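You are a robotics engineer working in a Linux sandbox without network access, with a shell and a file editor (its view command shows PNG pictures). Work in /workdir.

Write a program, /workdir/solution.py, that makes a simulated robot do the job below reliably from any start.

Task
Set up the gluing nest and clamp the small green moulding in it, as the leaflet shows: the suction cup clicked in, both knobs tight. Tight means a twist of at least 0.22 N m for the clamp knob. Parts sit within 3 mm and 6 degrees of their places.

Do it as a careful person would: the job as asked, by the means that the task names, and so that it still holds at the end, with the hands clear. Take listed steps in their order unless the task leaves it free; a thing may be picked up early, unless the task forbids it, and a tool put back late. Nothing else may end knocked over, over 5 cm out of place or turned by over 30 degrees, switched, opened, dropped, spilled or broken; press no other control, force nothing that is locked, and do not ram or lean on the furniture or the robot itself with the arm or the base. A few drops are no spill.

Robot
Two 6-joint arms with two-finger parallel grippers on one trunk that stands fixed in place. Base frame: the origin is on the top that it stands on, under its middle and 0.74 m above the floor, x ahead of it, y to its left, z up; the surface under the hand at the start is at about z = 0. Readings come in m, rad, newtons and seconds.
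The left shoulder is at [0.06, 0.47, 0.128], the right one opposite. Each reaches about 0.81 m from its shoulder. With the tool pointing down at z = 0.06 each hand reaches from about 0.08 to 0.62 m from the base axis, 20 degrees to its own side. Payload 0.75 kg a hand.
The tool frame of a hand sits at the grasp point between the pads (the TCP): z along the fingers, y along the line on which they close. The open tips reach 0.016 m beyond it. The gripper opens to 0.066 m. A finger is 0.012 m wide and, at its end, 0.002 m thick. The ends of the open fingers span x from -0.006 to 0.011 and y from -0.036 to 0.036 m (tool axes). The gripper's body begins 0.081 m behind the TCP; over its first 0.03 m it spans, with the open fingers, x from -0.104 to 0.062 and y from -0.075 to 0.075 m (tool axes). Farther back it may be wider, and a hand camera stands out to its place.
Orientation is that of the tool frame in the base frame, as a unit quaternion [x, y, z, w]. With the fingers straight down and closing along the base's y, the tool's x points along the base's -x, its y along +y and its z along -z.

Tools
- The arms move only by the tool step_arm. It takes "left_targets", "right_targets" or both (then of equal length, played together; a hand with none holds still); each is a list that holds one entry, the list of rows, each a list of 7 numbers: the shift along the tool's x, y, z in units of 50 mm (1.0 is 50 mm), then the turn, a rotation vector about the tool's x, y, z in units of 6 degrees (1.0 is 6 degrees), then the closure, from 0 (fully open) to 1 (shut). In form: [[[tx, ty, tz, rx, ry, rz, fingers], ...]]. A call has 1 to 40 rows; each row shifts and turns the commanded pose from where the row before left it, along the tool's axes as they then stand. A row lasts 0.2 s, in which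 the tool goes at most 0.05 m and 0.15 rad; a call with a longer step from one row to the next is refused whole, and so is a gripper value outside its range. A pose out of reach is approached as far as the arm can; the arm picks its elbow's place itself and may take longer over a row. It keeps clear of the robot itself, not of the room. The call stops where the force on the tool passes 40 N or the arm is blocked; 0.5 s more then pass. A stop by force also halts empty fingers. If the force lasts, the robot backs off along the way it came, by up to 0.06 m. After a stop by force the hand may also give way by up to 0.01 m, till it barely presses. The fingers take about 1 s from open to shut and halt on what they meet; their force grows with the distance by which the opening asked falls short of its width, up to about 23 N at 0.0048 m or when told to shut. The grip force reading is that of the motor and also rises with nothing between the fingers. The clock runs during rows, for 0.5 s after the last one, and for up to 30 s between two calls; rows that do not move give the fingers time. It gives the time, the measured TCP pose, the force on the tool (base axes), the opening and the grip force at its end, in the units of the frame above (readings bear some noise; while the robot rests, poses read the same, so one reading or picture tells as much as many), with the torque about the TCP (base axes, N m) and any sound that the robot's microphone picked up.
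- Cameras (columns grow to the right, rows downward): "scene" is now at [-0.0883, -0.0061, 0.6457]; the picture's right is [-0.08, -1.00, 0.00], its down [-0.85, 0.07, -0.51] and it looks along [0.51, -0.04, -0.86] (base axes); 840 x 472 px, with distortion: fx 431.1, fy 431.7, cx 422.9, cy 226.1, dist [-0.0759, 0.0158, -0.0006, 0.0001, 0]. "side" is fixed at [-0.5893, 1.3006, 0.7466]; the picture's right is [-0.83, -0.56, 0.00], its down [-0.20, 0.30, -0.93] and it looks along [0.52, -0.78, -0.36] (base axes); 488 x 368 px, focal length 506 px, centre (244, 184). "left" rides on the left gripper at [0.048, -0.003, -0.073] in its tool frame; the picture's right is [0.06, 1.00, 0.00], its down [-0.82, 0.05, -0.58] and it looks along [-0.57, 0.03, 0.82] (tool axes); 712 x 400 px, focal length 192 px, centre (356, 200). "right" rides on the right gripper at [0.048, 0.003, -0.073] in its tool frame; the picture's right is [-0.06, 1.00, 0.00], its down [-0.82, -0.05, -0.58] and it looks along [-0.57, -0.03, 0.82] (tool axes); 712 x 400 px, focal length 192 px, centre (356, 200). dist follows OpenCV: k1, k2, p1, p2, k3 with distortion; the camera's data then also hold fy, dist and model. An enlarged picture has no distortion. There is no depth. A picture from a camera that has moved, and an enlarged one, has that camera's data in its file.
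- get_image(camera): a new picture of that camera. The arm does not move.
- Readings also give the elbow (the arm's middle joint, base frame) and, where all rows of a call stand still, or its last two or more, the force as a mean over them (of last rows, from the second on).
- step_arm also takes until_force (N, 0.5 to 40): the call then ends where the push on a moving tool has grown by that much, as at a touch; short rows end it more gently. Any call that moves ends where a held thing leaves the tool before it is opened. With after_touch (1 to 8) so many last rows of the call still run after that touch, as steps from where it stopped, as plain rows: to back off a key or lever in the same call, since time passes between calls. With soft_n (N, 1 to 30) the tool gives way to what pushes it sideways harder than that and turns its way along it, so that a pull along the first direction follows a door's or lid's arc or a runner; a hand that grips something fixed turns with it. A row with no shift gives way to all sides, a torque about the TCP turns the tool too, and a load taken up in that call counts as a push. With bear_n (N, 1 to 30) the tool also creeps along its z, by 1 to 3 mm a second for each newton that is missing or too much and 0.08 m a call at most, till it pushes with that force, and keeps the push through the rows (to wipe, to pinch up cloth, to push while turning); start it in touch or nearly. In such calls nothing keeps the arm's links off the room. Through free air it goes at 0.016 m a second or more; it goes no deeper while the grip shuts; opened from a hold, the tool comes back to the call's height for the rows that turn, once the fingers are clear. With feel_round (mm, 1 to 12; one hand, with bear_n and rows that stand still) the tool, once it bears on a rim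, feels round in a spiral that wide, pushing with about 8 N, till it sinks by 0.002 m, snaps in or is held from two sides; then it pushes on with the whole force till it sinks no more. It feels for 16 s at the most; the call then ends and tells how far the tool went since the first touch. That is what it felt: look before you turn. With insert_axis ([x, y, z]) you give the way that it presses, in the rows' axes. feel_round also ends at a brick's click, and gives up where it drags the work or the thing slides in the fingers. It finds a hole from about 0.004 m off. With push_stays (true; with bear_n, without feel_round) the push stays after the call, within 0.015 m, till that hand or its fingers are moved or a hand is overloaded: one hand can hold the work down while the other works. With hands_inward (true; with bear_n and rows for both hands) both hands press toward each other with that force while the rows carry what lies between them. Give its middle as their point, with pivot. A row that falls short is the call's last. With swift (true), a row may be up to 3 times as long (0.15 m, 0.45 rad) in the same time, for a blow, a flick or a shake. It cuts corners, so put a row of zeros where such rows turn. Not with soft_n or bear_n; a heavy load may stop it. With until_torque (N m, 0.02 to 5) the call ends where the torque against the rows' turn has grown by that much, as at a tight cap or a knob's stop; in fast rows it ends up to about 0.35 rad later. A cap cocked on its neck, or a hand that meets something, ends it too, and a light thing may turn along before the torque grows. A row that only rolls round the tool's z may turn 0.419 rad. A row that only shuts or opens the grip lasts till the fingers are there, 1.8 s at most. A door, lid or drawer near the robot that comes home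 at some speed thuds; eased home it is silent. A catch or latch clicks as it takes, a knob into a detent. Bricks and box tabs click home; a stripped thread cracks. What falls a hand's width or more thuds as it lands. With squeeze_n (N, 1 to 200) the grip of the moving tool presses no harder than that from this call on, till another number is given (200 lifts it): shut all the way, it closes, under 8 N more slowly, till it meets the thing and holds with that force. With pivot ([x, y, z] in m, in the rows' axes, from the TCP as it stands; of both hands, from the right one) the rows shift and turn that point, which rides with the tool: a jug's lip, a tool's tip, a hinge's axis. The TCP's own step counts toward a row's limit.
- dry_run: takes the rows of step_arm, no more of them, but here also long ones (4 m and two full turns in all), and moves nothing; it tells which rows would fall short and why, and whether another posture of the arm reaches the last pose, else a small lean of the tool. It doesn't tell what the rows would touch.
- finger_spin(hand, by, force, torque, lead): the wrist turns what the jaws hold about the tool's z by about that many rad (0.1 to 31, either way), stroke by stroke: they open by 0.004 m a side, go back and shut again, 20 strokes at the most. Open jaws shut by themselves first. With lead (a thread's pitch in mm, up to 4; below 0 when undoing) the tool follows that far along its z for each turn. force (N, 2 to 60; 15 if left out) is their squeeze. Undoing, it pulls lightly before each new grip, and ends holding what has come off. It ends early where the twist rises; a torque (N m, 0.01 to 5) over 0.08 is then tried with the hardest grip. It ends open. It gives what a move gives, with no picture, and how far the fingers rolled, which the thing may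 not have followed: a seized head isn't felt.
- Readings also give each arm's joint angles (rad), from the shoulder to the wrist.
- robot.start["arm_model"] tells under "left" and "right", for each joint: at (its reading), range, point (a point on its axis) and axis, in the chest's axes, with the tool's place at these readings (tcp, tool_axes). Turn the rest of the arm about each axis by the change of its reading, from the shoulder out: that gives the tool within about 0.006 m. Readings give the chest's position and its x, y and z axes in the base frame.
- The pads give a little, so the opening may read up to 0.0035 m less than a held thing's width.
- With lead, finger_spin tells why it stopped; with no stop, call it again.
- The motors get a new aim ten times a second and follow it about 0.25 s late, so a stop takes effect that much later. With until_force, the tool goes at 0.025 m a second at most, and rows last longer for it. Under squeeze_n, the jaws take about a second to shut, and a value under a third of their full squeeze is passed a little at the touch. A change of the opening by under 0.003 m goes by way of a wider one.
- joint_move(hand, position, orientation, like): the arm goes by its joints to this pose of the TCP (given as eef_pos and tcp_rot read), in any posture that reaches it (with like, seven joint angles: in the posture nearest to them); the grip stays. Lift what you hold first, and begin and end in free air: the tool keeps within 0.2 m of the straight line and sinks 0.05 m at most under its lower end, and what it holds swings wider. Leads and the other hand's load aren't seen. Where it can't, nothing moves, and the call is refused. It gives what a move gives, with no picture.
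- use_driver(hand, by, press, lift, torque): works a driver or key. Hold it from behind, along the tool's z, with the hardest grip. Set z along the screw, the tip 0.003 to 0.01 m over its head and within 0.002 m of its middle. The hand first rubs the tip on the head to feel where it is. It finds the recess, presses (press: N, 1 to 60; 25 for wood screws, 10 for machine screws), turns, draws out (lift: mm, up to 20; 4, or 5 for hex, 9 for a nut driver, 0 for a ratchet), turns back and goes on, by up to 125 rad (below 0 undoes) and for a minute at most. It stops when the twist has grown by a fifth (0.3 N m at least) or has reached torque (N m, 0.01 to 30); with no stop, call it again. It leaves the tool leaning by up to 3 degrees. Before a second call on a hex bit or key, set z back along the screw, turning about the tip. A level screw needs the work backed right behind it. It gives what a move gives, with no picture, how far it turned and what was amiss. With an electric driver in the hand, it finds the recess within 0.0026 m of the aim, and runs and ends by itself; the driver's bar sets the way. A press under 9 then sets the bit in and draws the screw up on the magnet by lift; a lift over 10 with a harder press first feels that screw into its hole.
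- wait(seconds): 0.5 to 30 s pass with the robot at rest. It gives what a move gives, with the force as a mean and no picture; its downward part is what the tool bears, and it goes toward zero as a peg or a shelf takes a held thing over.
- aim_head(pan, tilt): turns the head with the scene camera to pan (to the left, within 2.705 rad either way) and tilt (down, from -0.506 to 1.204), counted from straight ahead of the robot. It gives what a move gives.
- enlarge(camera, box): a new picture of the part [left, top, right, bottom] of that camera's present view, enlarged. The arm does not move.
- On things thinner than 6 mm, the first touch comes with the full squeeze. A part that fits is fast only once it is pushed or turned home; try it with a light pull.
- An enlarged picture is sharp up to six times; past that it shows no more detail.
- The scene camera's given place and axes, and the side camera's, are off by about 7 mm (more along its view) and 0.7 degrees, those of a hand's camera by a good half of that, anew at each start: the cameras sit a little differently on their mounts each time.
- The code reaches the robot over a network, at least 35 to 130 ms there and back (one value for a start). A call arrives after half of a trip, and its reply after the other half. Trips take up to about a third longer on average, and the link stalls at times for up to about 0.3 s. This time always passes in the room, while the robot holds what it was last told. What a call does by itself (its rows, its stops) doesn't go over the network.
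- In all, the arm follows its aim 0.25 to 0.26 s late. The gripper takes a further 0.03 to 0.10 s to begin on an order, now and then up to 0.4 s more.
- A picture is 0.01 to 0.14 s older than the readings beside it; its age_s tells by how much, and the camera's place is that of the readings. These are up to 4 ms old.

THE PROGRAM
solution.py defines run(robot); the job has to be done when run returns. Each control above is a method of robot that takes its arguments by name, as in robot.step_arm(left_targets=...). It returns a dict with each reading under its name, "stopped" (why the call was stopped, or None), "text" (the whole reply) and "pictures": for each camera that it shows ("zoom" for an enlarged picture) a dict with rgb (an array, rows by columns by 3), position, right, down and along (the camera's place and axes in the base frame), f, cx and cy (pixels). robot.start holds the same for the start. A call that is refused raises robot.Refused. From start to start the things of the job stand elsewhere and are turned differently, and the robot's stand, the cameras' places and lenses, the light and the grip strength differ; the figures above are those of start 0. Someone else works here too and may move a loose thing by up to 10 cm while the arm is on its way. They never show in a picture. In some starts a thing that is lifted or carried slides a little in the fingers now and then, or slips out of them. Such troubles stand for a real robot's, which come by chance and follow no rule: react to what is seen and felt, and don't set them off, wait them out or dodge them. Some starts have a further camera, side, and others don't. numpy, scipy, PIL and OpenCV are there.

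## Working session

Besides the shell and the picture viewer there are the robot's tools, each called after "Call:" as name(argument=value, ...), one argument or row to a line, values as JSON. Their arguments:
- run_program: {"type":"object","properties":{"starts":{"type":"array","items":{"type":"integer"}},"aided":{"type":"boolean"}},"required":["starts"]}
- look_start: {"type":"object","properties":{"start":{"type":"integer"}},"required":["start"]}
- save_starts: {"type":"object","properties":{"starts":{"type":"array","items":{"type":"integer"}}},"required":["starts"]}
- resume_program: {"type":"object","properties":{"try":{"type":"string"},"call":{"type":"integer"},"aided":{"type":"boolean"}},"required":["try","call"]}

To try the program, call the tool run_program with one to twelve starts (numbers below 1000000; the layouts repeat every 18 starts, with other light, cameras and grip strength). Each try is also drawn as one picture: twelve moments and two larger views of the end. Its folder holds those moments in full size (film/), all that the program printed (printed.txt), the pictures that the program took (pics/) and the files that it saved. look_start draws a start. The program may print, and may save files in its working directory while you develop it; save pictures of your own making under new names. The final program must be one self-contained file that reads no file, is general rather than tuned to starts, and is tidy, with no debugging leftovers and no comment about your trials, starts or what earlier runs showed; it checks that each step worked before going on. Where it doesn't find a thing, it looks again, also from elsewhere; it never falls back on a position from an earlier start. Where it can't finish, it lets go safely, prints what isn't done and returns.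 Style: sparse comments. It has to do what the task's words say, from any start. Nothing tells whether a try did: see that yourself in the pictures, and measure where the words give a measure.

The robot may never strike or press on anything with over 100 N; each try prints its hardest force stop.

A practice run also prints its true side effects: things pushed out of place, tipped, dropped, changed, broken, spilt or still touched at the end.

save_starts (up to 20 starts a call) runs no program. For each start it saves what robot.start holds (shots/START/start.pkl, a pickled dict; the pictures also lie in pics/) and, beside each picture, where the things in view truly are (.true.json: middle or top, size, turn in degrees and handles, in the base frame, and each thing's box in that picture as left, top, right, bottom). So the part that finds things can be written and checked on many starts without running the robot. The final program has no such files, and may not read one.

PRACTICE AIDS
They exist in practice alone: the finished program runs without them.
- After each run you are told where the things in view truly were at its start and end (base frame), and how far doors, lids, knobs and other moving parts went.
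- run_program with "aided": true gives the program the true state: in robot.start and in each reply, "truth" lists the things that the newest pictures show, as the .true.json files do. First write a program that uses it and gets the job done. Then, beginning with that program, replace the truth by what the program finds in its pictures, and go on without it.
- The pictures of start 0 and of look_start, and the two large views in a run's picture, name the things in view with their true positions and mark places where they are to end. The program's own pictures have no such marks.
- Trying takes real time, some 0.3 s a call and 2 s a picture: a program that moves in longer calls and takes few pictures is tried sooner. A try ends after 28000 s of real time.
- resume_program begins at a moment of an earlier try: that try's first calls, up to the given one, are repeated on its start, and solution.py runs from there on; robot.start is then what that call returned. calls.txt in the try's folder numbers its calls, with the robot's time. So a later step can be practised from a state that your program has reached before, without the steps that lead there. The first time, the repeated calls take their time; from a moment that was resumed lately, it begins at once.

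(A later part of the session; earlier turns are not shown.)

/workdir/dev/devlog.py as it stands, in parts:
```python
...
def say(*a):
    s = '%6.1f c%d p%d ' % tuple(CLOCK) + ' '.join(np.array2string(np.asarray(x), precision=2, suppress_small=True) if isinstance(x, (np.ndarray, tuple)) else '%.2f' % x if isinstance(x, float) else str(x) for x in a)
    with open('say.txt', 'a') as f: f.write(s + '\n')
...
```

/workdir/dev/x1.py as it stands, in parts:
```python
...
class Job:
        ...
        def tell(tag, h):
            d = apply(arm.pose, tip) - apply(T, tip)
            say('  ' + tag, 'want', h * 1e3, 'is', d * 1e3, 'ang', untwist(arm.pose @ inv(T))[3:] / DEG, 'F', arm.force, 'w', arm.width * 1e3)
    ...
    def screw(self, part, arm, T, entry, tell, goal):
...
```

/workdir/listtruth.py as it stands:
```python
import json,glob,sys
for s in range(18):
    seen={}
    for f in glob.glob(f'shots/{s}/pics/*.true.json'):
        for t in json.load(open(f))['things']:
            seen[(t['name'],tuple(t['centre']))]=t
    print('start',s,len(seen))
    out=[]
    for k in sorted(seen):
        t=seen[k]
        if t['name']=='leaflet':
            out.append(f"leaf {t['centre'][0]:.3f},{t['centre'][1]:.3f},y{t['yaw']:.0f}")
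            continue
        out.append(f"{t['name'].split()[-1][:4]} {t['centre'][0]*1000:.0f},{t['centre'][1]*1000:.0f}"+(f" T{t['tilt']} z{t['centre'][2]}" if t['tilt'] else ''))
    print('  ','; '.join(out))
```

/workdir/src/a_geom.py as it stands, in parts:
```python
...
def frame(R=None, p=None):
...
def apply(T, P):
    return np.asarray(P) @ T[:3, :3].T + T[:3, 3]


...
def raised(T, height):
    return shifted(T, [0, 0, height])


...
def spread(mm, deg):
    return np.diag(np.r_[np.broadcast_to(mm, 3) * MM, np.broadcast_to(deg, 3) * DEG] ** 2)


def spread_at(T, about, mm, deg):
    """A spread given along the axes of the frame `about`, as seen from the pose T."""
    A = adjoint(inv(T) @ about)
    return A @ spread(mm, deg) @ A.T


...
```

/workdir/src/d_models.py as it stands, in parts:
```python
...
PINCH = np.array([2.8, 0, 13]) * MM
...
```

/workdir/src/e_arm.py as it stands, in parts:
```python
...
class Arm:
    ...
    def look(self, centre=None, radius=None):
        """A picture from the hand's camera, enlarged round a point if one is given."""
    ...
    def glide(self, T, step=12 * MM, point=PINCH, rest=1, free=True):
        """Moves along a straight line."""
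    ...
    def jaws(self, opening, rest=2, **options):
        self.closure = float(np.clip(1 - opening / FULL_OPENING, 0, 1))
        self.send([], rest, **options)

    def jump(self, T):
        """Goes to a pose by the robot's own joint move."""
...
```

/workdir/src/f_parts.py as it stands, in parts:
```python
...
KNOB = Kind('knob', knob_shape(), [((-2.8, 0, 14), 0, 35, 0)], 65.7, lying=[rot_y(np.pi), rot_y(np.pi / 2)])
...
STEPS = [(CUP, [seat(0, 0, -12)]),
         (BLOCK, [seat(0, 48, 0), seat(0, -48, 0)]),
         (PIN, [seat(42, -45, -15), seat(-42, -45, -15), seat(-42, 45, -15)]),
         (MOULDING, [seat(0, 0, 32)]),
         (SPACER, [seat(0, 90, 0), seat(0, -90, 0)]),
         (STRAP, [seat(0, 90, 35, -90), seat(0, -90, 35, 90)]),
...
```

```bash
cd /workdir && cat dev/x1.py dev/devlog.py dev/mk.sh dev/core.py dev/d1.py dev/x2.py; cat dev/todo.py
```

```text
def park_pose(arm):
    return frame(DOWN, [0.25, 0.5 * arm.side, 0.25])


class Job:
    def __init__(self, robot):
        self.robot = robot
        self.arms = [Arm(robot, 'left'), Arm(robot, 'right')]
        self.busy = None

    def scene_zoom(self, centre, radius):
        pic = self.scene_picture
        x, y, z = apply(inv(self.scene_fix @ given_pose(pic)), centre)
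        uv = pic['f'] * np.array([x, y]) / z + [pic['cx'], pic['cy']]
        p = self.robot.enlarge(camera='scene', box=zoom_box(uv, pic['f'] * radius / z, pic))['pictures']['zoom']
        return View(p, self.scene_fix @ given_pose(p))

    def begin(self, kinds):
        for arm in self.arms:
            arm.jump(park_pose(arm)); say('jump', (arm.command - arm.q) * 1e3)
        self.robot.aim_head(pan=0.0, tilt=1.05)
        r = self.robot.get_image(camera='scene'); self.scene_picture = r['pictures']['scene']; truth = r['truth']; self.scene_fix = np.eye(4)
        w = np.mean([t['centre'] for t in truth if 'washer' in t['name']], 0)
        guess = frame(p=[round((w[0] - 0.138) / 0.05) * 0.05 - 0.01, round((w[1] + 0.22) / 0.05) * 0.05, PLATE_TOP])
        view = self.scene_zoom(guess[:3, 3], 0.11)
        fit = locate([view], PLATE, guess, spread(10, 0.8), rounds=2); say('plate', fit.share, untwist(fit.pose) * 1e3)
        self.scene_fix = guess @ inv(fit.pose)
        room = self.room = Room(guess)
        for t in truth:
            kind = next((k for k, _ in STEPS if k.name in t['name']), None)
            if kind is None: continue
            c = np.array(t['centre']); part = Part(kind, frame(rot_z(t['yaw'] * DEG), c - kind.centre)); room.parts.append(part)
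            if kind in kinds:
                view = self.scene_zoom(c, 0.06 if kind is not MOULDING else 0.09); fits = []
                for yaw in (np.arange(0, 360, 20) if t['tilt'] > 45 else [0] if kind.is_round else [0, 90, 180, 270]):
                    rest = kind.rests[1 if t['tilt'] > 45 else 0]
                    T = frame(rot_z((t['yaw'] + yaw) * DEG)) @ rest
                    T = shifted(T, np.r_[(c - apply(T, kind.shape.middle))[:2], t['foot_top_z'][0]])
                    fits.append(locate([view], kind.shape, T, spread_at(T, frame(p=c), [6, 6, 0.5], [0.5, 0.5, 0.01 if kind.is_round and t['tilt'] < 45 else 7])))
                fit = max(fits, key=lambda f: f.share); part.pose = fit.pose
                say(kind.name, 'share', fit.share, (apply(fit.pose, kind.shape.middle) - c) * 1e3)

    def travel(self, arm, T, held=None, rest=1):
        if self.busy not in (None, arm):
            self.busy.run(self.room.route(self.busy, park_pose(self.busy)))
        self.busy = arm
        arm.run(self.room.route(arm, T, held), rest)

    def calibrate(self, arm):
        room = self.room
        say('tips', arm.learn_fingertips())
        poses = []
        while len(poses) < 25:
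            p = apply(room.plate, [RNG.uniform(-0.12, 0.04), arm.side * RNG.uniform(-0.08, 0.18), RNG.uniform(0.11, 0.15)])
            to = room.plate[:3, 3] - p
            R = rot_z(np.arctan2(to[1], to[0]) + RNG.uniform(-1.2, 1.2)) @ DOWN @ rot_y(RNG.uniform(-0.5, 0.5)) @ rot_x(RNG.uniform(-0.2, 0.2))
            T = frame(R, p)
            if room.pose_cost(arm, T, 0) < 4 and room.arm_clearance(arm, arm.joints_for(T)) > 0.025:
                seen = apply(inv(arm.camera_pose(arm.joints_for(T))), room.plate[:3, 3])
                if abs(seen[0]) < 0.9 * seen[2] and abs(seen[1]) < 0.55 * seen[2]:
                    poses.append(T)
        def doubt(T):
            q = arm.joints_for(T); p = arm.true_pose(q)[:3, 3]
            J = np.array([arm.true_pose(q, arm.errors + d)[:3, 3] - p for d in np.eye(18) * 1e-5]).T / 1e-5
            return np.sqrt(np.trace(J @ arm.cov @ J.T))
        for k in range(4):
            poses.sort(key=doubt); T = poses.pop(); d = doubt(T)
            self.travel(arm, T, rest=2)
            before = arm.pose
            ok = arm.learn_plate(room.plate, room.blockers())
            say('cal', arm.name, ok is not None, 'doubt', d * 1e3, 'moved', (arm.pose[:3, 3] - before[:3, 3]) * 1e3)
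        say('errors', arm.errors * np.repeat([1e3, 57, 57, 57, 1e3, 57], 3))

    def sight(self, arm, part, mm=4, deg=5):
        kind = part.kind
        view = arm.look(part.centre, kind.shape.radius + 0.012)
        upright = abs(part.pose[2, 2]) > 0.95
        cov = spread_at(part.pose, frame(p=part.centre), [mm, mm, 0.5], [0.6, 0.6, 0.01 if kind.is_round and upright else deg])
        return locate([view], kind.shape, part.pose, cov, self.room.blockers(part) + arm.blockers(), rounds=2)

    def take(self, part, plan):
        arm, kind = plan.arm, part.kind
        arm.closure = 1 - plan.opening / FULL_OPENING
        self.travel(arm, raised(plan.start @ plan.grasp.pose, TAKE_RISE), rest=2)
        fit = self.sight(arm, part); d = kind.apart(fit.pose, part.pose)
        say('sight', kind.name, fit.share, fit.count, d[0] * 1e3, d[1] / DEG, 'z', fit.pose[2, 3] * 1e3)
        if fit.share < 0.4: raise Trouble('not seen')
        part.pose = kind.nearest(fit.pose, plan.start)
        T = part.pose @ plan.grasp.pose
        arm.glide(raised(T, 0.03)); arm.sink(T, side=1 * MM); say('  at', np.array(arm.miss(T)) * 1e3)
        arm.jaws(0, 5)
        in_hand = inv(arm.pose) @ part.pose
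        say('  width', arm.width * 1e3, 'of', plan.grasp.width * 1e3, np.array(arm.miss(T)) * 1e3)
        arm.glide(raised(arm.pose, 0.04), rest=2)
        say('  width', arm.width * 1e3)
        if arm.width < plan.grasp.width - 0.006: raise Trouble('empty')
        return self.in_hand(arm, part, in_hand)

    def in_hand(self, arm, part, held):
        kind = part.kind; T = arm.pose @ held
        view = arm.look(apply(T, kind.centre), kind.shape.radius + 0.008)
        cov = spread_at(T, arm.pose @ frame(p=PINCH), [2, 0.7, 2], [1.5, 5, 3])
        fit = locate([view], kind.shape, T, cov, arm.blockers(), rounds=2)
        new = inv(arm.pose) @ kind.nearest(fit.pose, T); P = frame(p=PINCH)
        say('  in hand', fit.share, fit.count, untwist(inv(P) @ new @ inv(held) @ P) * [1e3, 1e3, 1e3, 57, 57, 57], 'sd', np.sqrt(np.diag(np.linalg.inv(fit.info + np.linalg.inv(cov)))) * [1e3, 1e3, 1e3, 57, 57, 57])
        note('inhand', kind.name, pose=arm.pose, cam=view.pose, prior=T, fit=fit.pose, width=arm.width)
        return new if fit.share > 0.4 else held

    def give(self, part, plan, held, entry, on_plate=True):
        """entry: how far above its goal the part first meets something"""
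        arm, kind, room = plan.arm, part.kind, self.room
        goal = kind.nearest(plan.goal, plan.goal @ plan.grasp.pose @ held)
        self.travel(arm, raised(goal @ inv(held), entry + 0.016), (part, held), rest=2)
        say('  width', arm.width * 1e3)
        if arm.width < plan.grasp.width - 0.006: raise Trouble('lost')
        before = arm.pose
        ok = arm.learn_plate(room.plate, room.blockers(part) + [(kind.shape, arm.pose @ held)])
        say('  plate', ok is not None, (arm.pose[:3, 3] - before[:3, 3]) * 1e3)
        held = self.in_hand(arm, part, held)
        goal = kind.nearest(goal, arm.pose @ held); T = goal @ inv(held); tip = held[:3, 3]
        def tell(tag, h):
            d = apply(arm.pose, tip) - apply(T, tip)
            say('  ' + tag, 'want', h * 1e3, 'is', d * 1e3, 'ang', untwist(arm.pose @ inv(T))[3:] / DEG, 'F', arm.force, 'w', arm.width * 1e3)
        arm.sink(raised(T, entry + 0.0035), tip); tell('hover', entry + 0.0035)
        if kind is KNOB and on_plate:
            return self.screw(part, arm, T, entry, tell, goal)
        if entry > 0.016:
            arm.glide(raised(T, entry - 0.008), 2 * MM, tip, free=False); tell('in', entry - 0.008)
            if arm.miss(raised(T, entry - 0.008), tip)[1] > 0.004: raise Trouble('blocked')
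            arm.glide(raised(T, 0.004), 4 * MM, tip, free=False); tell('in', 0.004)
        arm.glide(raised(T, -0.002 if on_plate else -0.0005), 2 * MM, tip, free=False); tell('seat', -0.002)
        if kind is CUP and on_plate:
            for k in range(5):
                r = arm.send([arm.inverse(raised(arm.forward(arm.command), -0.003))], 2); tell('push', k)
                if arm.force[2] > 20 or r.get('heard'): break
            arm.send([arm.q + arm.lead(arm.q, arm.slack)], 2); tell('relax', 0)
        arm.jaws(plan.release, 4); tell('open', 0)
        part.pose = goal
        arm.glide(raised(arm.pose, 0.012), 4 * MM, rest=0); arm.glide(raised(T, max(entry, 0.03) + 0.02), rest=2)
        self.check(arm, part, goal)

    def check(self, arm, part, goal):
        kind = part.kind
        view = arm.look(part.centre, kind.shape.radius + 0.012)
        fit = locate([view], kind.shape, goal, spread([1, 1, 3], [2, 2, 0.01 if kind.is_round else 2]), self.room.blockers(part) + arm.blockers() + [(PLATE, self.room.plate)], rounds=2)
        say('  check', fit.share, fit.count, untwist(inv(goal) @ fit.pose) * [1e3, 1e3, 1e3, 57, 57, 57])

    def screw(self, part, arm, T, entry, tell, goal):
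        for h in (-0.001, -0.003, -0.005):
            arm.glide(raised(T, entry + h), 2 * MM, tip, free=False); tell('on', entry + h)
        for k in range(6):
            r = self.robot.finger_spin(hand=arm.name, by=25.0, force=20, torque=0.3, lead=1.25); arm.take(r); tell('spin', k)
            arm.look(apply(goal, [0, 0, 0.02]), 0.04)
            if 'twist' in r['text'] or r['stopped']: break
        arm.command = arm.q.copy(); arm.slack[:] = 0
        arm.jaws(0.05, 3); part.pose = goal
        arm.glide(raised(arm.pose, 0.05), rest=2)
        self.check(arm, part, goal)

    def spots(self, part):
        room = self.room; out = []
        for x, y in itertools.product(np.arange(0.06, 0.4, 0.03), np.arange(-0.21, 0.22, 0.03)):
            T = frame(p=[x, y, 0]); free = room.clearance([(part.kind.shape, T)], part, 0.05)
            if free > 0.02 and max(norm(T[:2, 3] - a.shoulder[:2]) for a in self.arms) < 0.6:
                out.append((max(norm(T[:2, 3] - a.shoulder[:2]) for a in self.arms) - 2 * free, x, y))
        return [frame(p=[x, y, 0]) for _, x, y in sorted(out)]

    def fit_part(self, kind, seat_):
        room = self.room; goal = room.plate @ seat_; entry = kind.entry - seat_[2, 3]
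        fits = (lambda g: g.pose[2, 2] < -0.999) if kind is KNOB else None
        loose = [p for p in room.parts if p.kind is kind and p.seat is None]
        t0 = time.time()
        plans = [(room.plan(self.arms, p, p.pose, goal, entry + 0.016, fits=fits), p) for p in loose]
        plans = sorted(((pl, p) for pl, p in plans if pl), key=lambda x: x[0].cost)
        if not plans or plans[0][0].cost > 7:
            part = loose[0]; spot = self.spots(part)[0]
            plan = room.plan(self.arms, part, part.pose, spot, 0.016)
            say('TRANSFER', kind.name, plan.arm.name, plan.cost, spot[:3, 3] * 1e3)
            self.give(part, plan, self.take(part, plan), 0, False)
            plans = [(room.plan(self.arms, part, part.pose, goal, entry + 0.016, fits=fits), part)]
        plan, part = plans[0]
        say('PLAN', kind.name, plan.arm.name, plan.cost, 'tilt', np.arctan2(plan.grasp.pose[0, 2], -plan.grasp.pose[2, 2]) / DEG, 'width', plan.grasp.width * 1e3, plan.opening * 1e3, plan.release * 1e3, 'secs', time.time() - t0)
        self.give(part, plan, self.take(part, plan), entry)
        part.seat = seat_


def run(robot):
    job = Job(Spy(robot))
    try:
        job.begin([k for k, _ in TODO])
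        for arm in job.arms: job.calibrate(arm)
        for kind, seats in TODO:
            for s in seats:
                try: job.fit_part(kind, s)
                except Trouble as e:
                    say('TROUBLE', e); arm = job.busy; arm.jaws(0.05, 4); arm.glide(raised(arm.pose, 0.05))
        job.travel(job.busy, park_pose(job.busy))
    except Exception:
        say(traceback.format_exc())
    dump()

import pickle, time, traceback
LOG = []
CLOCK = [0.0, 0, 0]
def note(tag, *a, **k):
    LOG.append(dict(tag=tag, a=a, t=CLOCK[0], call=CLOCK[1], pic=CLOCK[2], **{n: (v.copy() if isinstance(v, np.ndarray) else v) for n, v in k.items()}))
def say(*a):
    s = '%6.1f c%d p%d ' % tuple(CLOCK) + ' '.join(np.array2string(np.asarray(x), precision=2, suppress_small=True) if isinstance(x, (np.ndarray, tuple)) else '%.2f' % x if isinstance(x, float) else str(x) for x in a)
    with open('say.txt', 'a') as f: f.write(s + '\n')
def dump():
    pickle.dump(LOG, open('log.pkl', 'wb'))
class Spy:
    def __init__(s, robot):
        s._r = robot; s.start = robot.start; s.Refused = robot.Refused; s.truth = {}
    def __getattr__(s, name):
        def f(**kw):
            r = getattr(s._r, name)(**kw); CLOCK[1] += 1
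            if 'clock' in r: CLOCK[0] = r['clock']
            if r.get('pictures'): CLOCK[2] += 1
            note('call', name, kw=kw, r={k: v for k, v in r.items() if k != 'pictures'})
            odd = [l for l in r.get('text', '').split('\n') if not l.startswith(('clock', 'left_', 'right_', 'chest', 'head pan', 'left joints', 'right joints', 'taken', 'stops so far')) and 'times; it has' not in l]
            if odd: say('   TEXT', name, ' | '.join(odd)[:400])
            return r
        return f
#!/bin/bash
# mk.sh extra files...: development build
cd /workdir; cat src/[a-y]_*.py dev/devlog.py "$@" > solution.py; python3 -m py_compile solution.py
import glob as _g, os as _o
for _f in sorted(_g.glob('/workdir/src/[a-y]_*.py')): exec(compile(open(_f).read(), _f, 'exec'))
from util import load, sheet, runlog, json, pickle, glob
np.set_printoptions(precision=4, suppress=True, linewidth=170)
def dots(v, P, im=None, col=(255, 0, 255), scale=1, r=14):
    if im is None: im = cv2.resize(v.rgb, None, fx=scale, fy=scale, interpolation=cv2.INTER_CUBIC)
    for u in (v.pixel(P) + 0.5) * scale - 0.5:
        if abs(u).max() < 5000: cv2.circle(im, (int(u[0] * 16), int(u[1] * 16)), r, col, -1, cv2.LINE_AA, 4)
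    return im
def draw(v, shape, T, im=None, col=(255, 0, 255), scale=1, blockers=()):
    return dots(v, apply(T, v.visible(shape, T, blockers)[0]), im, col, scale)
from core import *
from c1 import pics
from b8 import plate_xy
STARTS = [18, 19, 20, 21, 24, 25, 27, 28, 29, 32, 33, 34]
def truth(s):
    t = json.load(open('../shots/%d/pics/000_scene.true.json' % s)); return t if isinstance(t, list) else t['things']
def tiles(s): return [load(f) for f in pics('../runs/010_start%d' % s)]
def stitch(P, k=3):
    w = P[0]; f = w['f'] * k
    im = cv2.resize(w['rgb'], None, fx=k, fy=k, interpolation=cv2.INTER_CUBIC)
    for p in P[1:]:
        a = f / p['f']; M = np.array([[a, 0, w['cx'] * k - 0.5 - a * (p['cx'] - 0.5)], [0, a, w['cy'] * k - 0.5 - a * (p['cy'] - 0.5)]])
        cv2.warpAffine(p['rgb'], M, im.shape[1::-1], im, cv2.INTER_LINEAR, cv2.BORDER_TRANSPARENT)
    return dict(w, rgb=im, f=f, cx=w['cx'] * k, cy=w['cy'] * k)
if __name__ == '__main__':
    P = tiles(18)
    for p in P: print(p['rgb'].shape, p['f'], p['cx'], p['cy'], p['along'], p['position'])
    cv2.imwrite('../pics/mosaic.png', stitch(P)['rgb'][100:1150, 150:2400, ::-1])
    sheet([tiles(s)[0]['rgb'] for s in STARTS], 3, '../pics/wides.png', w=1800)

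def run(robot):
    robot = Spy(robot)
    arms = [Arm(robot, 'left'), Arm(robot, 'right')]
    for arm in arms: arm.jump(frame(DOWN, [0.25, 0.5 * arm.side, 0.25]))
    robot.aim_head(pan=0.0, tilt=1.05)
    robot.enlarge(camera='scene', box=[0, 0, 840, 472])
    for v in (40, 197):
        for u in (0, 280, 560):
            robot.enlarge(camera='scene', box=[u, v, u + 280, v + 157])
    robot.enlarge(camera='scene', box=[280, 315, 560, 472])
    dump()
TODO = STEPS
```

```bash
cd /workdir && ls -t pics | head -30; python3 listtruth.py | head -150; cat dev/util.py dev/b8.py dev/c1.py; cat shots/0/pics/000_scene.true.json | head -c 1500
```

```text
colours.png
wides.png
mosaic.png
fit2.png
fit_knob.png
fit_washer.png
inhand.png
sill.png
sides.png
a.png
b.png
parts.png
leaf.png
m12.png
m6.png
m0.png
start 0 16
   spac 96,-73; spac 195,-338; knob 294,-546; knob 462,-312; stra 351,-239; stra 624,-392; wash 428,-245; wash 428,-195; leaf 0.573,0.013,y-90; pin 337,169; pin 497,311; pin 626,258; bloc 406,-97; bloc 442,-444; moul 302,339; cup 217,211
start 1 16
   spac 300,-283; spac 457,-179; knob 290,-498; knob 464,-122; stra 125,-212; stra 417,-438; wash 478,-295; wash 478,-245; leaf 0.626,-0.046,y-90; pin 457,8; pin 462,-47; pin 494,62 T99 z0.01; bloc 545,-447; bloc 660,-346; moul 168,138; cup 551,400
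start 2 16
   spac 103,-240; spac 340,-339; knob 133,-301; knob 236,-422; stra 24,-225; stra 330,49; wash 328,-245; wash 328,-195; leaf 0.471,-0.026,y-88; pin 88,87; pin 267,176; pin 485,244; bloc 39,-142; bloc 212,-223; moul 101,288; cup 127,146
start 3 16
   spac 61,-312; spac 562,-308; knob 202,-344; knob 373,-180; stra 256,-488; stra 439,-406; wash 378,-295; wash 378,-245; leaf 0.525,-0.050,y-88; pin 282,131 T99 z0.01; pin 366,-105; pin 374,12; bloc 112,-323; bloc 223,-267; moul 137,227; cup 219,102 T81 z0.01
start 4 16
   spac 126,-353; spac 238,-172; knob 314,-344; knob 421,-329; stra 305,-242; stra 339,-446; wash 428,-245; wash 428,-195; leaf 0.573,0.003,y-92; pin 336,205; pin 422,408; pin 534,319; bloc 525,-258; bloc 589,-364; moul 100,199; cup 425,55
start 5 16
   spac 203,-439; spac 456,-325; knob 208,-182; knob 274,-237; stra 327,-169; stra 370,-337; wash 428,-245; wash 428,-195; leaf 0.564,0.044,y-90; pin 420,19; pin 506,381; pin 511,319; bloc 101,-274; bloc 223,-337; moul 272,239; cup 411,83
start 6 16
   spac 386,-467; spac 422,-417; knob 263,-348; knob 341,-400; stra 179,-308; stra 180,-229; wash 370,-271; wash 386,-227; leaf 0.527,-0.042,y-91; pin 246,414; pin 380,56; pin 409,336; bloc 199,-547; bloc 315,-267; moul 159,248; cup 433,206 T81 z0.01
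start 7 16
   spac 177,-214; spac 307,-166; knob 155,-344; knob 248,-349; stra 393,-282; stra 677,-167; wash 478,-195; wash 478,-145; leaf 0.619,0.162,y-91; pin 392,406; pin 400,481 T99 z0.01; pin 478,13; bloc 182,-16; bloc 487,-286; moul 249,305; cup 387,471
start 8 16
   spac 381,-56; spac 384,-428; knob 330,-443; knob 526,-378; stra 213,-526; stra 368,-169; wash 378,-295; wash 378,-245; leaf 0.523,-0.040,y-90; pin 372,402 T99 z0.01; pin 375,75; pin 441,208; bloc 351,-352; bloc 450,-281; moul 193,215; cup 380,0
start 9 16
   spac 284,-377; spac 286,-306; knob 388,-134; knob 509,-341; stra 148,-53; stra 159,-272; wash 478,-195; wash 478,-145; leaf 0.618,0.049,y-89; pin 407,231; pin 571,415 T99 z0.01; pin 615,306; bloc 355,-364; bloc 464,21; moul 274,341; cup 112,111
start 10 16
   spac 223,-212; spac 385,-471; knob 101,-321; knob 103,-224; stra 305,-286; stra 360,-30; wash 378,-245; wash 384,-179 T32 z0.02; leaf 0.525,-0.041,y-92; pin 355,58; pin 450,220; pin 464,366; bloc 204,-350; bloc 354,-380; moul 208,285; cup 335,-102
start 11 16
   spac 246,-402; spac 253,-124; knob 96,-19; knob 415,-366; stra 385,-3; stra 507,-240; wash 378,-195; wash 378,-145; leaf 0.528,0.042,y-89; pin 112,142; pin 315,247 T99 z0.01; pin 372,114; bloc 181,-367; bloc 342,-378; moul 252,440; cup 431,294 T81 z0.01
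start 12 16
   spac 455,-181; spac 566,-308; knob 340,-290; knob 486,-487; stra 108,-235; stra 207,-482; wash 478,-295; wash 478,-245; leaf 0.631,-0.046,y-89; pin 337,383; pin 487,70; pin 614,226; bloc 269,-385; bloc 307,-467; moul 250,226; cup 299,334
start 13 16
   spac 294,-217; spac 351,-485; knob 329,-163; knob 508,-306; stra 240,-387; stra 539,-422; wash 428,-245; wash 428,-195; leaf 0.569,0.003,y-91; pin 345,175; pin 483,430; pin 501,296; bloc 203,-169; bloc 332,-397; moul 194,254; cup 384,-67
start 14 16
   spac 284,-400; spac 487,-412; knob 136,-297; knob 193,10; stra 239,-154; stra 386,-230; wash 478,-195; wash 478,-145; leaf 0.619,0.060,y-88; pin 383,333 T99 z0.01; pin 401,265; pin 466,151 T99 z0.01; bloc 364,-133; bloc 467,-23; moul 236,340; cup 465,112
start 15 16
   spac 38,-114; spac 181,-315; knob 244,-252; knob 501,-376; stra 248,-422; stra 346,-132; wash 378,-295; wash 378,-245; leaf 0.528,-0.089,y-90; pin 276,235; pin 434,165; pin 509,277; bloc 96,-16; bloc 320,-368; moul 159,217; cup 316,367
start 16 16
   spac 223,-377; spac 237,-301; knob 476,-340; knob 532,-474; stra 316,-422; stra 491,-285; wash 378,-295; wash 378,-245; leaf 0.530,0.001,y-91; pin 173,144 T93 z0.011; pin 245,357; pin 395,374; bloc 52,-80; bloc 162,-271; moul 197,222; cup 428,279 T81 z0.01
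start 17 16
   spac 303,-207; spac 357,-249; knob 458,-444; knob 595,-434; stra 213,-453; stra 265,-334; wash 478,-295; wash 478,-245; leaf 0.617,-0.050,y-90; pin 324,150; pin 365,182; pin 438,5; bloc 279,-487; bloc 331,-406; moul 288,340; cup 460,-67
import numpy as np, cv2, json, glob, pickle, os
from scipy.spatial.transform import Rotation as Rot
np.set_printoptions(precision=4, suppress=True, linewidth=170)
def load(f):
    f = f[:-4] if f.endswith('.png') else f
    p = json.load(open(f + '.json'))
    for k in ('position', 'right', 'down', 'along', 'dist'):
        if k in p: p[k] = np.array(p[k], float)
    p['rgb'] = cv2.imread(f + '.png')[:, :, ::-1].copy()
    return p
def back(p, u, v, z):
    d = p['along'] + p['right'] * (u - p['cx']) / p['f'] + p['down'] * (v - p['cy']) / p['f']
    return p['position'] + d * (z - p['position'][2]) / d[2]
def sheet(ims, cols, name, w=None, scale=1.0):
    H = max(i.shape[0] for i in ims); W = max(i.shape[1] for i in ims)
    rows = (len(ims) + cols - 1) // cols
    m = np.zeros((rows * H, cols * W, 3), np.uint8)
    for k, i in enumerate(ims):
        if i.ndim == 2: i = np.dstack([i] * 3)
        m[k // cols * H:k // cols * H + i.shape[0], k % cols * W:k % cols * W + i.shape[1]] = i
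    if w: scale = w / m.shape[1]
    if scale != 1: m = cv2.resize(m, None, fx=scale, fy=scale, interpolation=cv2.INTER_AREA)
    cv2.imwrite(name, m[:, :, ::-1])
def runlog(run):
    L = pickle.load(open(run + '/log.pkl', 'rb'))
    fs = sorted((f for f in glob.glob(run + '/pics/*.png') if not os.path.basename(f).startswith('000_')), key=lambda f: int(os.path.basename(f).split('_')[0]))
    pe = [e for e in L if e['name'] in ('get_image', 'enlarge')]
    if len(fs) != len(pe): print('count mismatch', len(fs), len(pe))
    for e, f in zip(pe, fs): e['file'] = f
    return L
from core import *
import sys
def plate_xy(s):
    t = json.load(open('../shots/%d/pics/000_scene.true.json' % s)); t = t if isinstance(t, list) else t['things']
    w = np.mean([x['centre'] for x in t if 'washer' in x['name']], 0)
    return round((w[0] - 0.140 - 0.188) / 0.05) * 0.05 + 0.188, round((w[1] + 0.22) / 0.05) * 0.05
if __name__ == '__main__':
    ims = []
    for s in range(36):
        f = '../shots/%d/pics/000_side.png' % s
        if not glob.glob(f): continue
        p = load(f); print(s, plate_xy(s), p['position'], p['along'], p['f'])
        if s not in (1, 2, 0, 3): continue
        v = View(p, given_pose(p)); px, py = plate_xy(s); im = None
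        for (x, z), col in (((0.36, 0.26), (255, 0, 0)), ((0.36, 0.22), (255, 160, 0)), ((0.412, 0), (0, 0, 255)), ((0.46, 0.26), (255, 0, 255))):
            im = dots(v, np.array([[px + x, y, z] for y in np.arange(-0.8, 0.8, 0.04)]), im, col, 1.6, 22)
        ims.append(im)
    sheet(ims, 2, '../pics/sill.png')
from core import *
import sys
def pics(run):
    return sorted((f for f in glob.glob(run + '/pics/*.png') if not f.split('/')[-1].startswith('000_')), key=lambda f: int(f.split('/')[-1].split('_')[0]))
if __name__ == '__main__':
    run = '../runs/' + sys.argv[1]; L = pickle.load(open(run + '/log.pkl', 'rb')); F = pics(run); ims = []
    for e in L:
        if e['tag'] == 'inhand' and e['a'][0] in sys.argv[2:]:
            kind = next(k for k, _ in STEPS if k.name == e['a'][0]); v = View(load(F[e['pic'] - 1]), e['cam'])
            ims.append(draw(v, kind.shape, e['fit']))
    sheet(ims[:6], 2, '../pics/inhand.png')
{"time_s": 0.0, "things": [{"name": "nest pin", "centre": [0.626, 0.258, 0.028], "size": [0.024, 0.024, 0.057], "yaw": 131.0, "tilt": 0, "foot_top_z": [0.0, 0.057], "box": [259, 77, 269, 100]}, {"name": "nest pin", "centre": [0.497, 0.311, 0.028], "size": [0.024, 0.024, 0.057], "yaw": -48.0, "tilt": 0, "foot_top_z": [0.0, 0.057], "box": [223, 125, 240, 148]}, {"name": "nest pin", "centre": [0.337, 0.169, 0.028], "size": [0.024, 0.024, 0.057], "yaw": 140.0, "tilt": 0, "foot_top_z": [0.0, 0.057], "box": [291, 191, 307, 212]}, {"name": "small green moulding", "centre": [0.302, 0.339, 0.011], "size": [0.12, 0.14, 0.021], "yaw": -105.0, "tilt": 0, "foot_top_z": [0.0, 0.021], "box": [154, 194, 244, 274]}, {"name": "rest block", "centre": [0.406, -0.097, 0.016], "size": [0.016, 0.04, 0.032], "yaw": -31.0, "tilt": 0, "foot_top_z": [0.0, 0.032], "box": [435,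 154, 458, 178]}, {"name": "brass spacer", "centre": [0.096, -0.073, 0.018], "size": [0.02, 0.02, 0.035], "yaw": 148.0, "tilt": 0, "foot_top_z": [0.0, 0.035], "box": [444, 320, 458, 340]}, {"name": "clamp strap", "centre": [0.624, -0.392, 0.006], "size": [0.077, 0.022, 0.012], "yaw": -112.0, "tilt": 0, "foot_top_z": [0.0, 0.012], "box": [550, 76, 587, 93]}, {"name": "clamp washer", "centre": [0.428, -0.195, 0.027], "size": [0.024, 0.024, 0.005], "yaw": -90.0, "tilt": 0, "foot_top_z": [0.024, 0.029], "box": [490, 145, 503, 156]}, {"name": "rest block", "centre": [0.442, -0.444, 0.016], "size": [0.016, 0.04, 0.032], "yaw": 127.0, "ti
```

View /workdir/pics/wides.png

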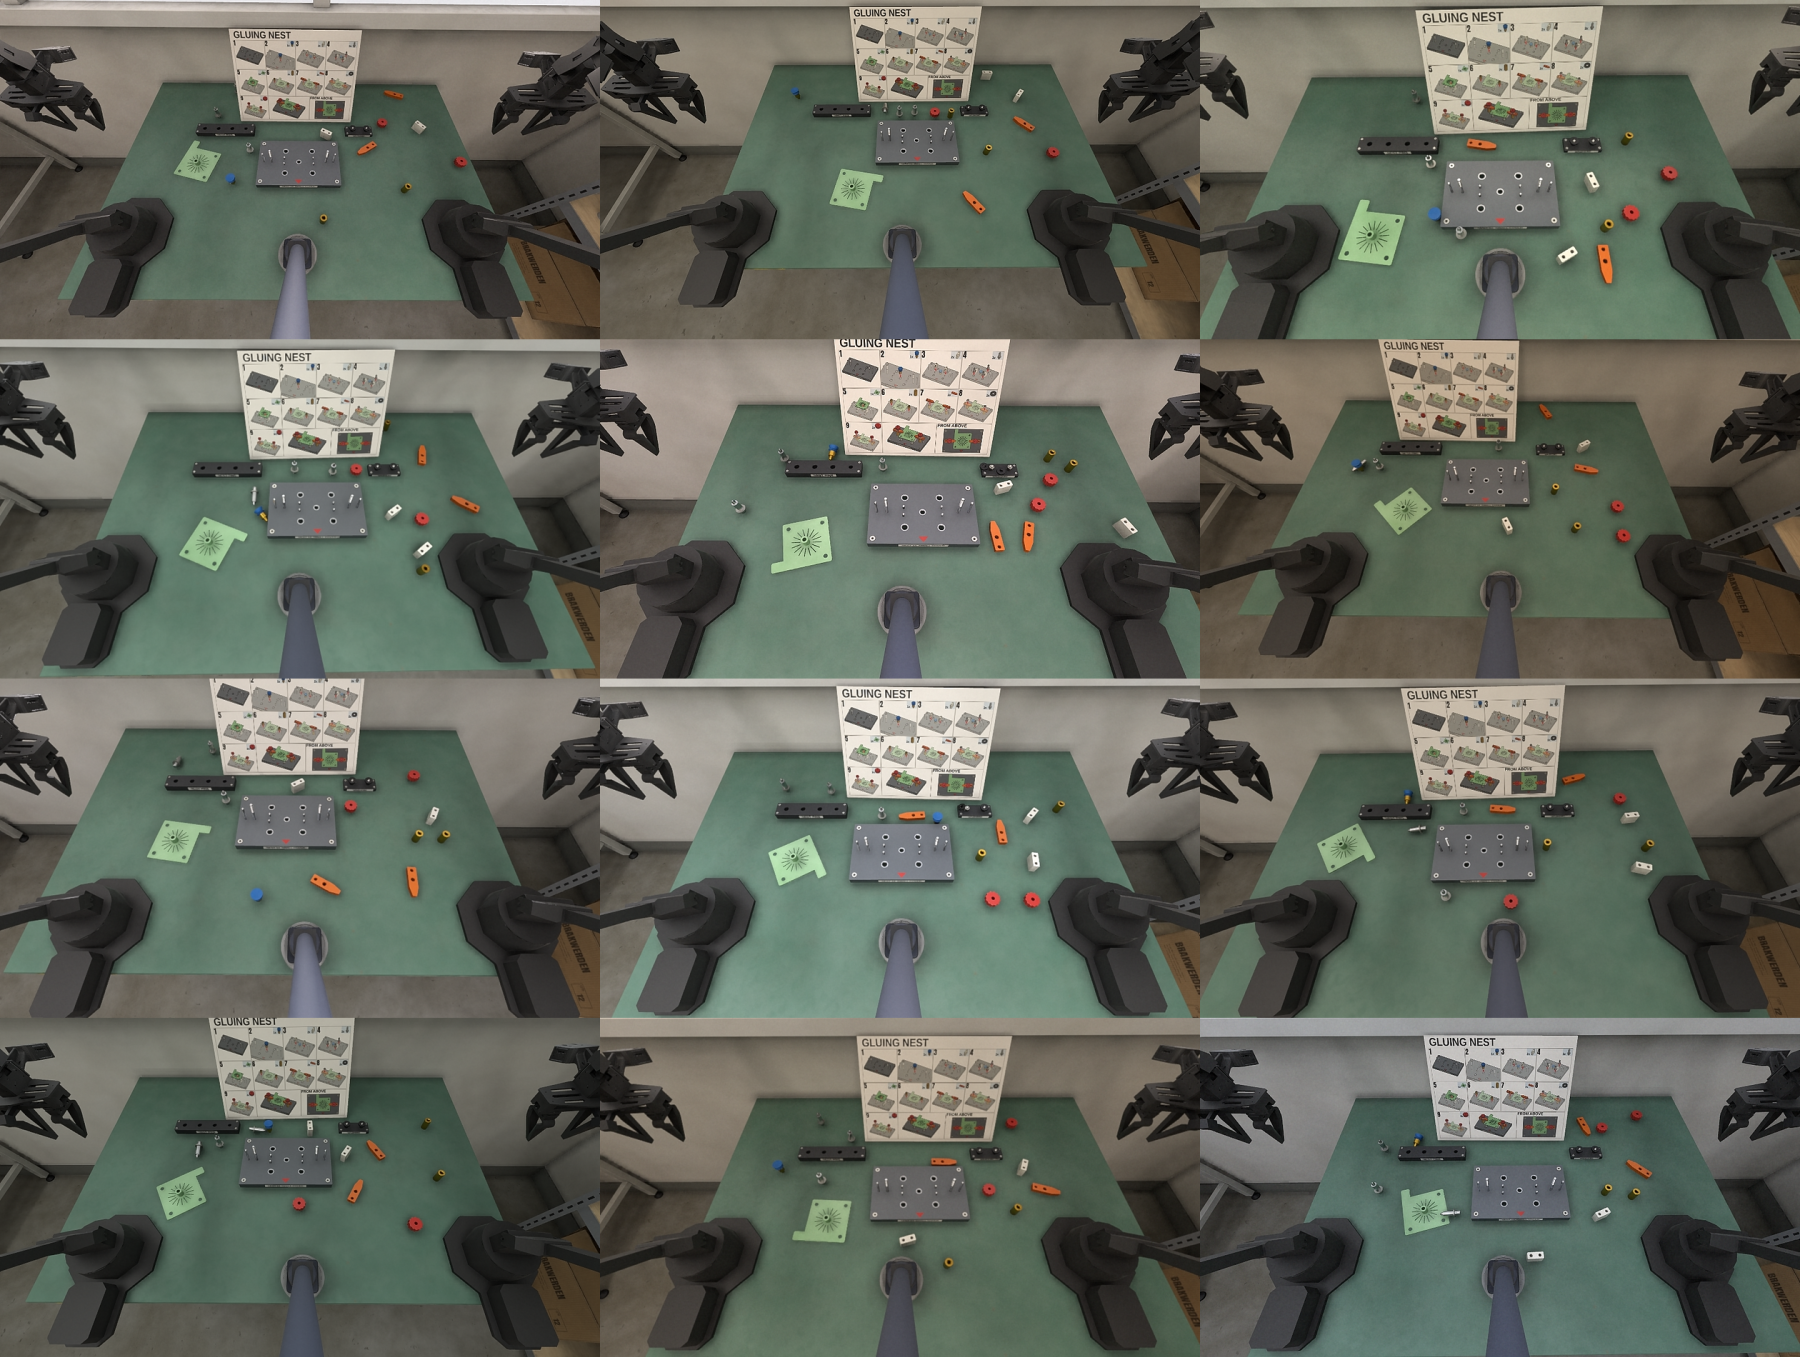

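```bash
cd /workdir && python3 - <<'E'
import re
s=open('dev/x1.py').read()
s=s.replace("return self.screw(part, arm, T, entry, tell, goal)","return self.screw(part, arm, T, entry, tell, goal, tip)").replace("def screw(self, part, arm, T, entry, tell, goal):","def screw(self, part, arm, T, entry, tell, goal, tip):")
s=s.replace("""            arm.look(apply(goal, [0, 0, 0.02]), 0.04)
            if 'twist' in r['text'] or r['stopped']: break
        arm.command = arm.q.copy(); arm.slack[:] = 0
        arm.jaws(0.05, 3); part.pose = goal
        arm.glide(raised(arm.pose, 0.05), rest=2)
""","""            say('   spin reply', {k: v for k, v in r.items() if not k.startswith(('left_', 'right_', 'chest', 'head', 'text', 'truth', 'pictures'))}, 'q', arm.q)
            arm.look(apply(goal, [0, 0, 0.02]), 0.04)
            if 'twist' in r['text'] or r['stopped']: break
        arm.command = arm.q.copy(); arm.slack[:] = 0
        arm.jaws(0.05, 3); part.pose = goal; tell('opened', 0)
        arm.glide(raised(arm.pose, 0.03), rest=2); tell('up', 0.03)
        arm.jump(raised(arm.pose, 0.03)); tell('jumped', 0.06)
""")
s=s.replace("cov = spread_at(part.pose, frame(p=part.centre), [mm, mm, 0.5], [0.6, 0.6, 0.01 if kind.is_round and upright else deg])","cov = spread_at(part.pose, frame(p=part.centre), [mm, mm, 0.5], [0.6, 0.6, 11 if kind is KNOB else 0.01 if kind.is_round and upright else deg])")
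s=s.replace("cov = spread_at(T, arm.pose @ frame(p=PINCH), [2, 0.7, 2], [1.5, 5, 3])","cov = spread_at(T, arm.pose @ frame(p=PINCH), [2, 0.7, 2], [1.5, 5, 3]) + spread(0, [0, 0, 11 * (kind is KNOB)])")
s=s.replace("[2, 2, 0.01 if kind.is_round else 2])","[2, 2, 11 if kind is KNOB else 0.01 if kind.is_round else 2])")
s=s.replace("by=25.0, force=20","by=15.0, force=20").replace("for k in range(6):\n            r = self.robot.finger_spin","for k in range(9):\n            r = self.robot.finger_spin")
open('dev/x1.py','w').write(s)
s=open('dev/devlog.py').read()
s=s.replace("and 'times; it has' not in l]","and 'times; it has' not in l and 'hardest press' not in l]")
open('dev/devlog.py','w').write(s)
open('dev/todo.py','w').write("TODO = [(k, s[1:]) for k, s in STEPS[4:]]\n")
E
dev/mk.sh dev/x1.py dev/todo.py; grep -h TEXT runs/009_start2/say.txt | cut -c1-300 | sort -k5 | uniq -f4 | head
```

```text
 230.4 c145 p53    TEXT step_arm hardest press of base, trunk or arm so far: 61 N
  82.1 c56 p31    TEXT step_arm heard: snap
 228.7 c144 p53    TEXT step_arm the left forearm leant on something, up to 62 N | hardest press of base, trunk or arm so far: 61 N | stopped in row 3 (left hand): the arm was blocked (forearm on something outside); the commanded pose is now the measured one
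 232.6 c146 p53    TEXT step_arm the left wrist leant on something, up to 33 N | hardest press of base, trunk or arm so far: 61 N
 240.0 c147 p53    TEXT step_arm the left wrist leant on something, up to 34 N | hardest press of base, trunk or arm so far: 61 N
```

Call:
run_program(
  starts=[4,5],
  aided=true,
)

```text
start 4: the program ran to its end; ended at 240 s after 125 calls; force stops 0; side effects: none; picture: runs/011_start4/film.png
truly, at the start (base frame, m): nest pin middle [0.534, 0.319, 0.028], turned -113.0 degrees; nest pin middle [0.422, 0.408, 0.028], turned -38.0 degrees; nest pin middle [0.336, 0.205, 0.028], turned 58.0 degrees; small green moulding middle [0.1, 0.199, 0.011], turned 104.0 degrees; rest block middle [0.525, -0.258, 0.016], turned -120.0 degrees; brass spacer middle [0.238, -0.172, 0.018], turned -150.0 degrees; clamp strap middle [0.305, -0.242, 0.006], turned 109.0 degrees; clamp washer middle [0.428, -0.195, 0.027], turned -90.0 degrees; rest block middle [0.589, -0.364, 0.016], turned -54.0 degrees; brass spacer middle [0.126, -0.353, 0.018], turned -158.0 degrees; clamp strap middle [0.339, -0.446, 0.006], turned 12.0 degrees; clamp washer middle [0.428, -0.245, 0.027], turned -87.0 degrees; suction cup middle [0.425, 0.055, 0.022], turned 69.0 degrees; clamp knob middle [0.421, -0.329, 0.012], turned 97.0 degrees; clamp knob middle [0.314, -0.344, 0.012], turned 15.0 degrees; leaflet middle [0.573, 0.003, 0.133], turned -92.0 degrees
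truly, at the end (base frame, m): nest pin middle [0.534, 0.319, 0.028], turned -113.0 degrees; nest pin middle [0.422, 0.408, 0.028], turned -38.0 degrees; nest pin middle [0.336, 0.205, 0.028], turned 58.0 degrees; small green moulding middle [0.1, 0.199, 0.011], turned 104.0 degrees; rest block middle [0.525, -0.258, 0.016], turned -120.0 degrees; brass spacer middle [0.288, -0.089, 0.038], turned -105.0 degrees; clamp strap middle [0.288, -0.085, 0.061], turned -90.0 degrees; clamp washer middle [0.428, -0.195, 0.027], turned -90.0 degrees; rest block middle [0.589, -0.364, 0.016], turned -54.0 degrees; brass spacer middle [0.126, -0.353, 0.018], turned -158.0 degrees; clamp strap middle [0.339, -0.446, 0.006], turned 12.0 degrees; clamp washer middle [0.288, -0.09, 0.07], turned 29.0 degrees; suction cup middle [0.425, 0.055, 0.022], turned 69.0 degrees; clamp knob middle [0.288, -0.09, 0.091], turned -48.0 degrees; clamp knob middle [0.314, -0.344, 0.012], turned 15.0 degrees

start 5: the program ran to its end; ended at 354 s after 123 calls; force stops 0; side effects: none; picture: runs/011_start5/film.png
truly, at the start (base frame, m): nest pin middle [0.506, 0.381, 0.028], turned 98.0 degrees; nest pin middle [0.42, 0.019, 0.028], turned -159.0 degrees; nest pin middle [0.511, 0.319, 0.028], turned 67.0 degrees; small green moulding middle [0.272, 0.239, 0.011], turned 74.0 degrees; rest block middle [0.223, -0.337, 0.016], turned 12.0 degrees; brass spacer middle [0.203, -0.439, 0.018], turned 111.0 degrees; clamp strap middle [0.327, -0.169, 0.006], turned -1.0 degrees; clamp washer middle [0.428, -0.195, 0.027], turned -90.0 degrees; rest block middle [0.101, -0.274, 0.016], turned -118.0 degrees; brass spacer middle [0.456, -0.325, 0.018], turned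 -151.0 degrees; clamp strap middle [0.37, -0.337, 0.006], turned -50.0 degrees; clamp washer middle [0.428, -0.245, 0.027], turned -90.0 degrees; suction cup middle [0.411, 0.083, 0.022], turned -38.0 degrees; clamp knob middle [0.274, -0.237, 0.012], turned 1.0 degrees; clamp knob middle [0.208, -0.182, 0.012], turned -77.0 degrees; leaflet middle [0.564, 0.044, 0.133], turned -90.0 degrees
truly, at the end (base frame, m): nest pin middle [0.506, 0.381, 0.028], turned 98.0 degrees; nest pin middle [0.42, 0.019, 0.028], turned -159.0 degrees; nest pin middle [0.511, 0.319, 0.028], turned 67.0 degrees; small green moulding middle [0.272, 0.239, 0.011], turned 74.0 degrees; rest block middle [0.223, -0.337, 0.016], turned 12.0 degrees; brass spacer middle [0.203, -0.439, 0.018], turned 111.0 degrees; clamp strap middle [0.327, -0.169, 0.006], turned -1.0 degrees; clamp washer middle [0.428, -0.195, 0.027], turned -90.0 degrees; rest block middle [0.101, -0.274, 0.016], turned -118.0 degrees; brass spacer middle [0.288, -0.09, 0.038], turned 165.0 degrees; clamp strap middle [0.288, -0.085, 0.061], turned -90.0 degrees; clamp washer middle [0.288, -0.09, 0.07], turned 15.0 degrees; suction cup middle [0.411, 0.083, 0.022], turned -38.0 degrees; clamp knob middle [0.274, -0.237, 0.012], turned 1.0 degrees; clamp knob middle [0.288, -0.09, 0.083], turned -112.0 degrees
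```

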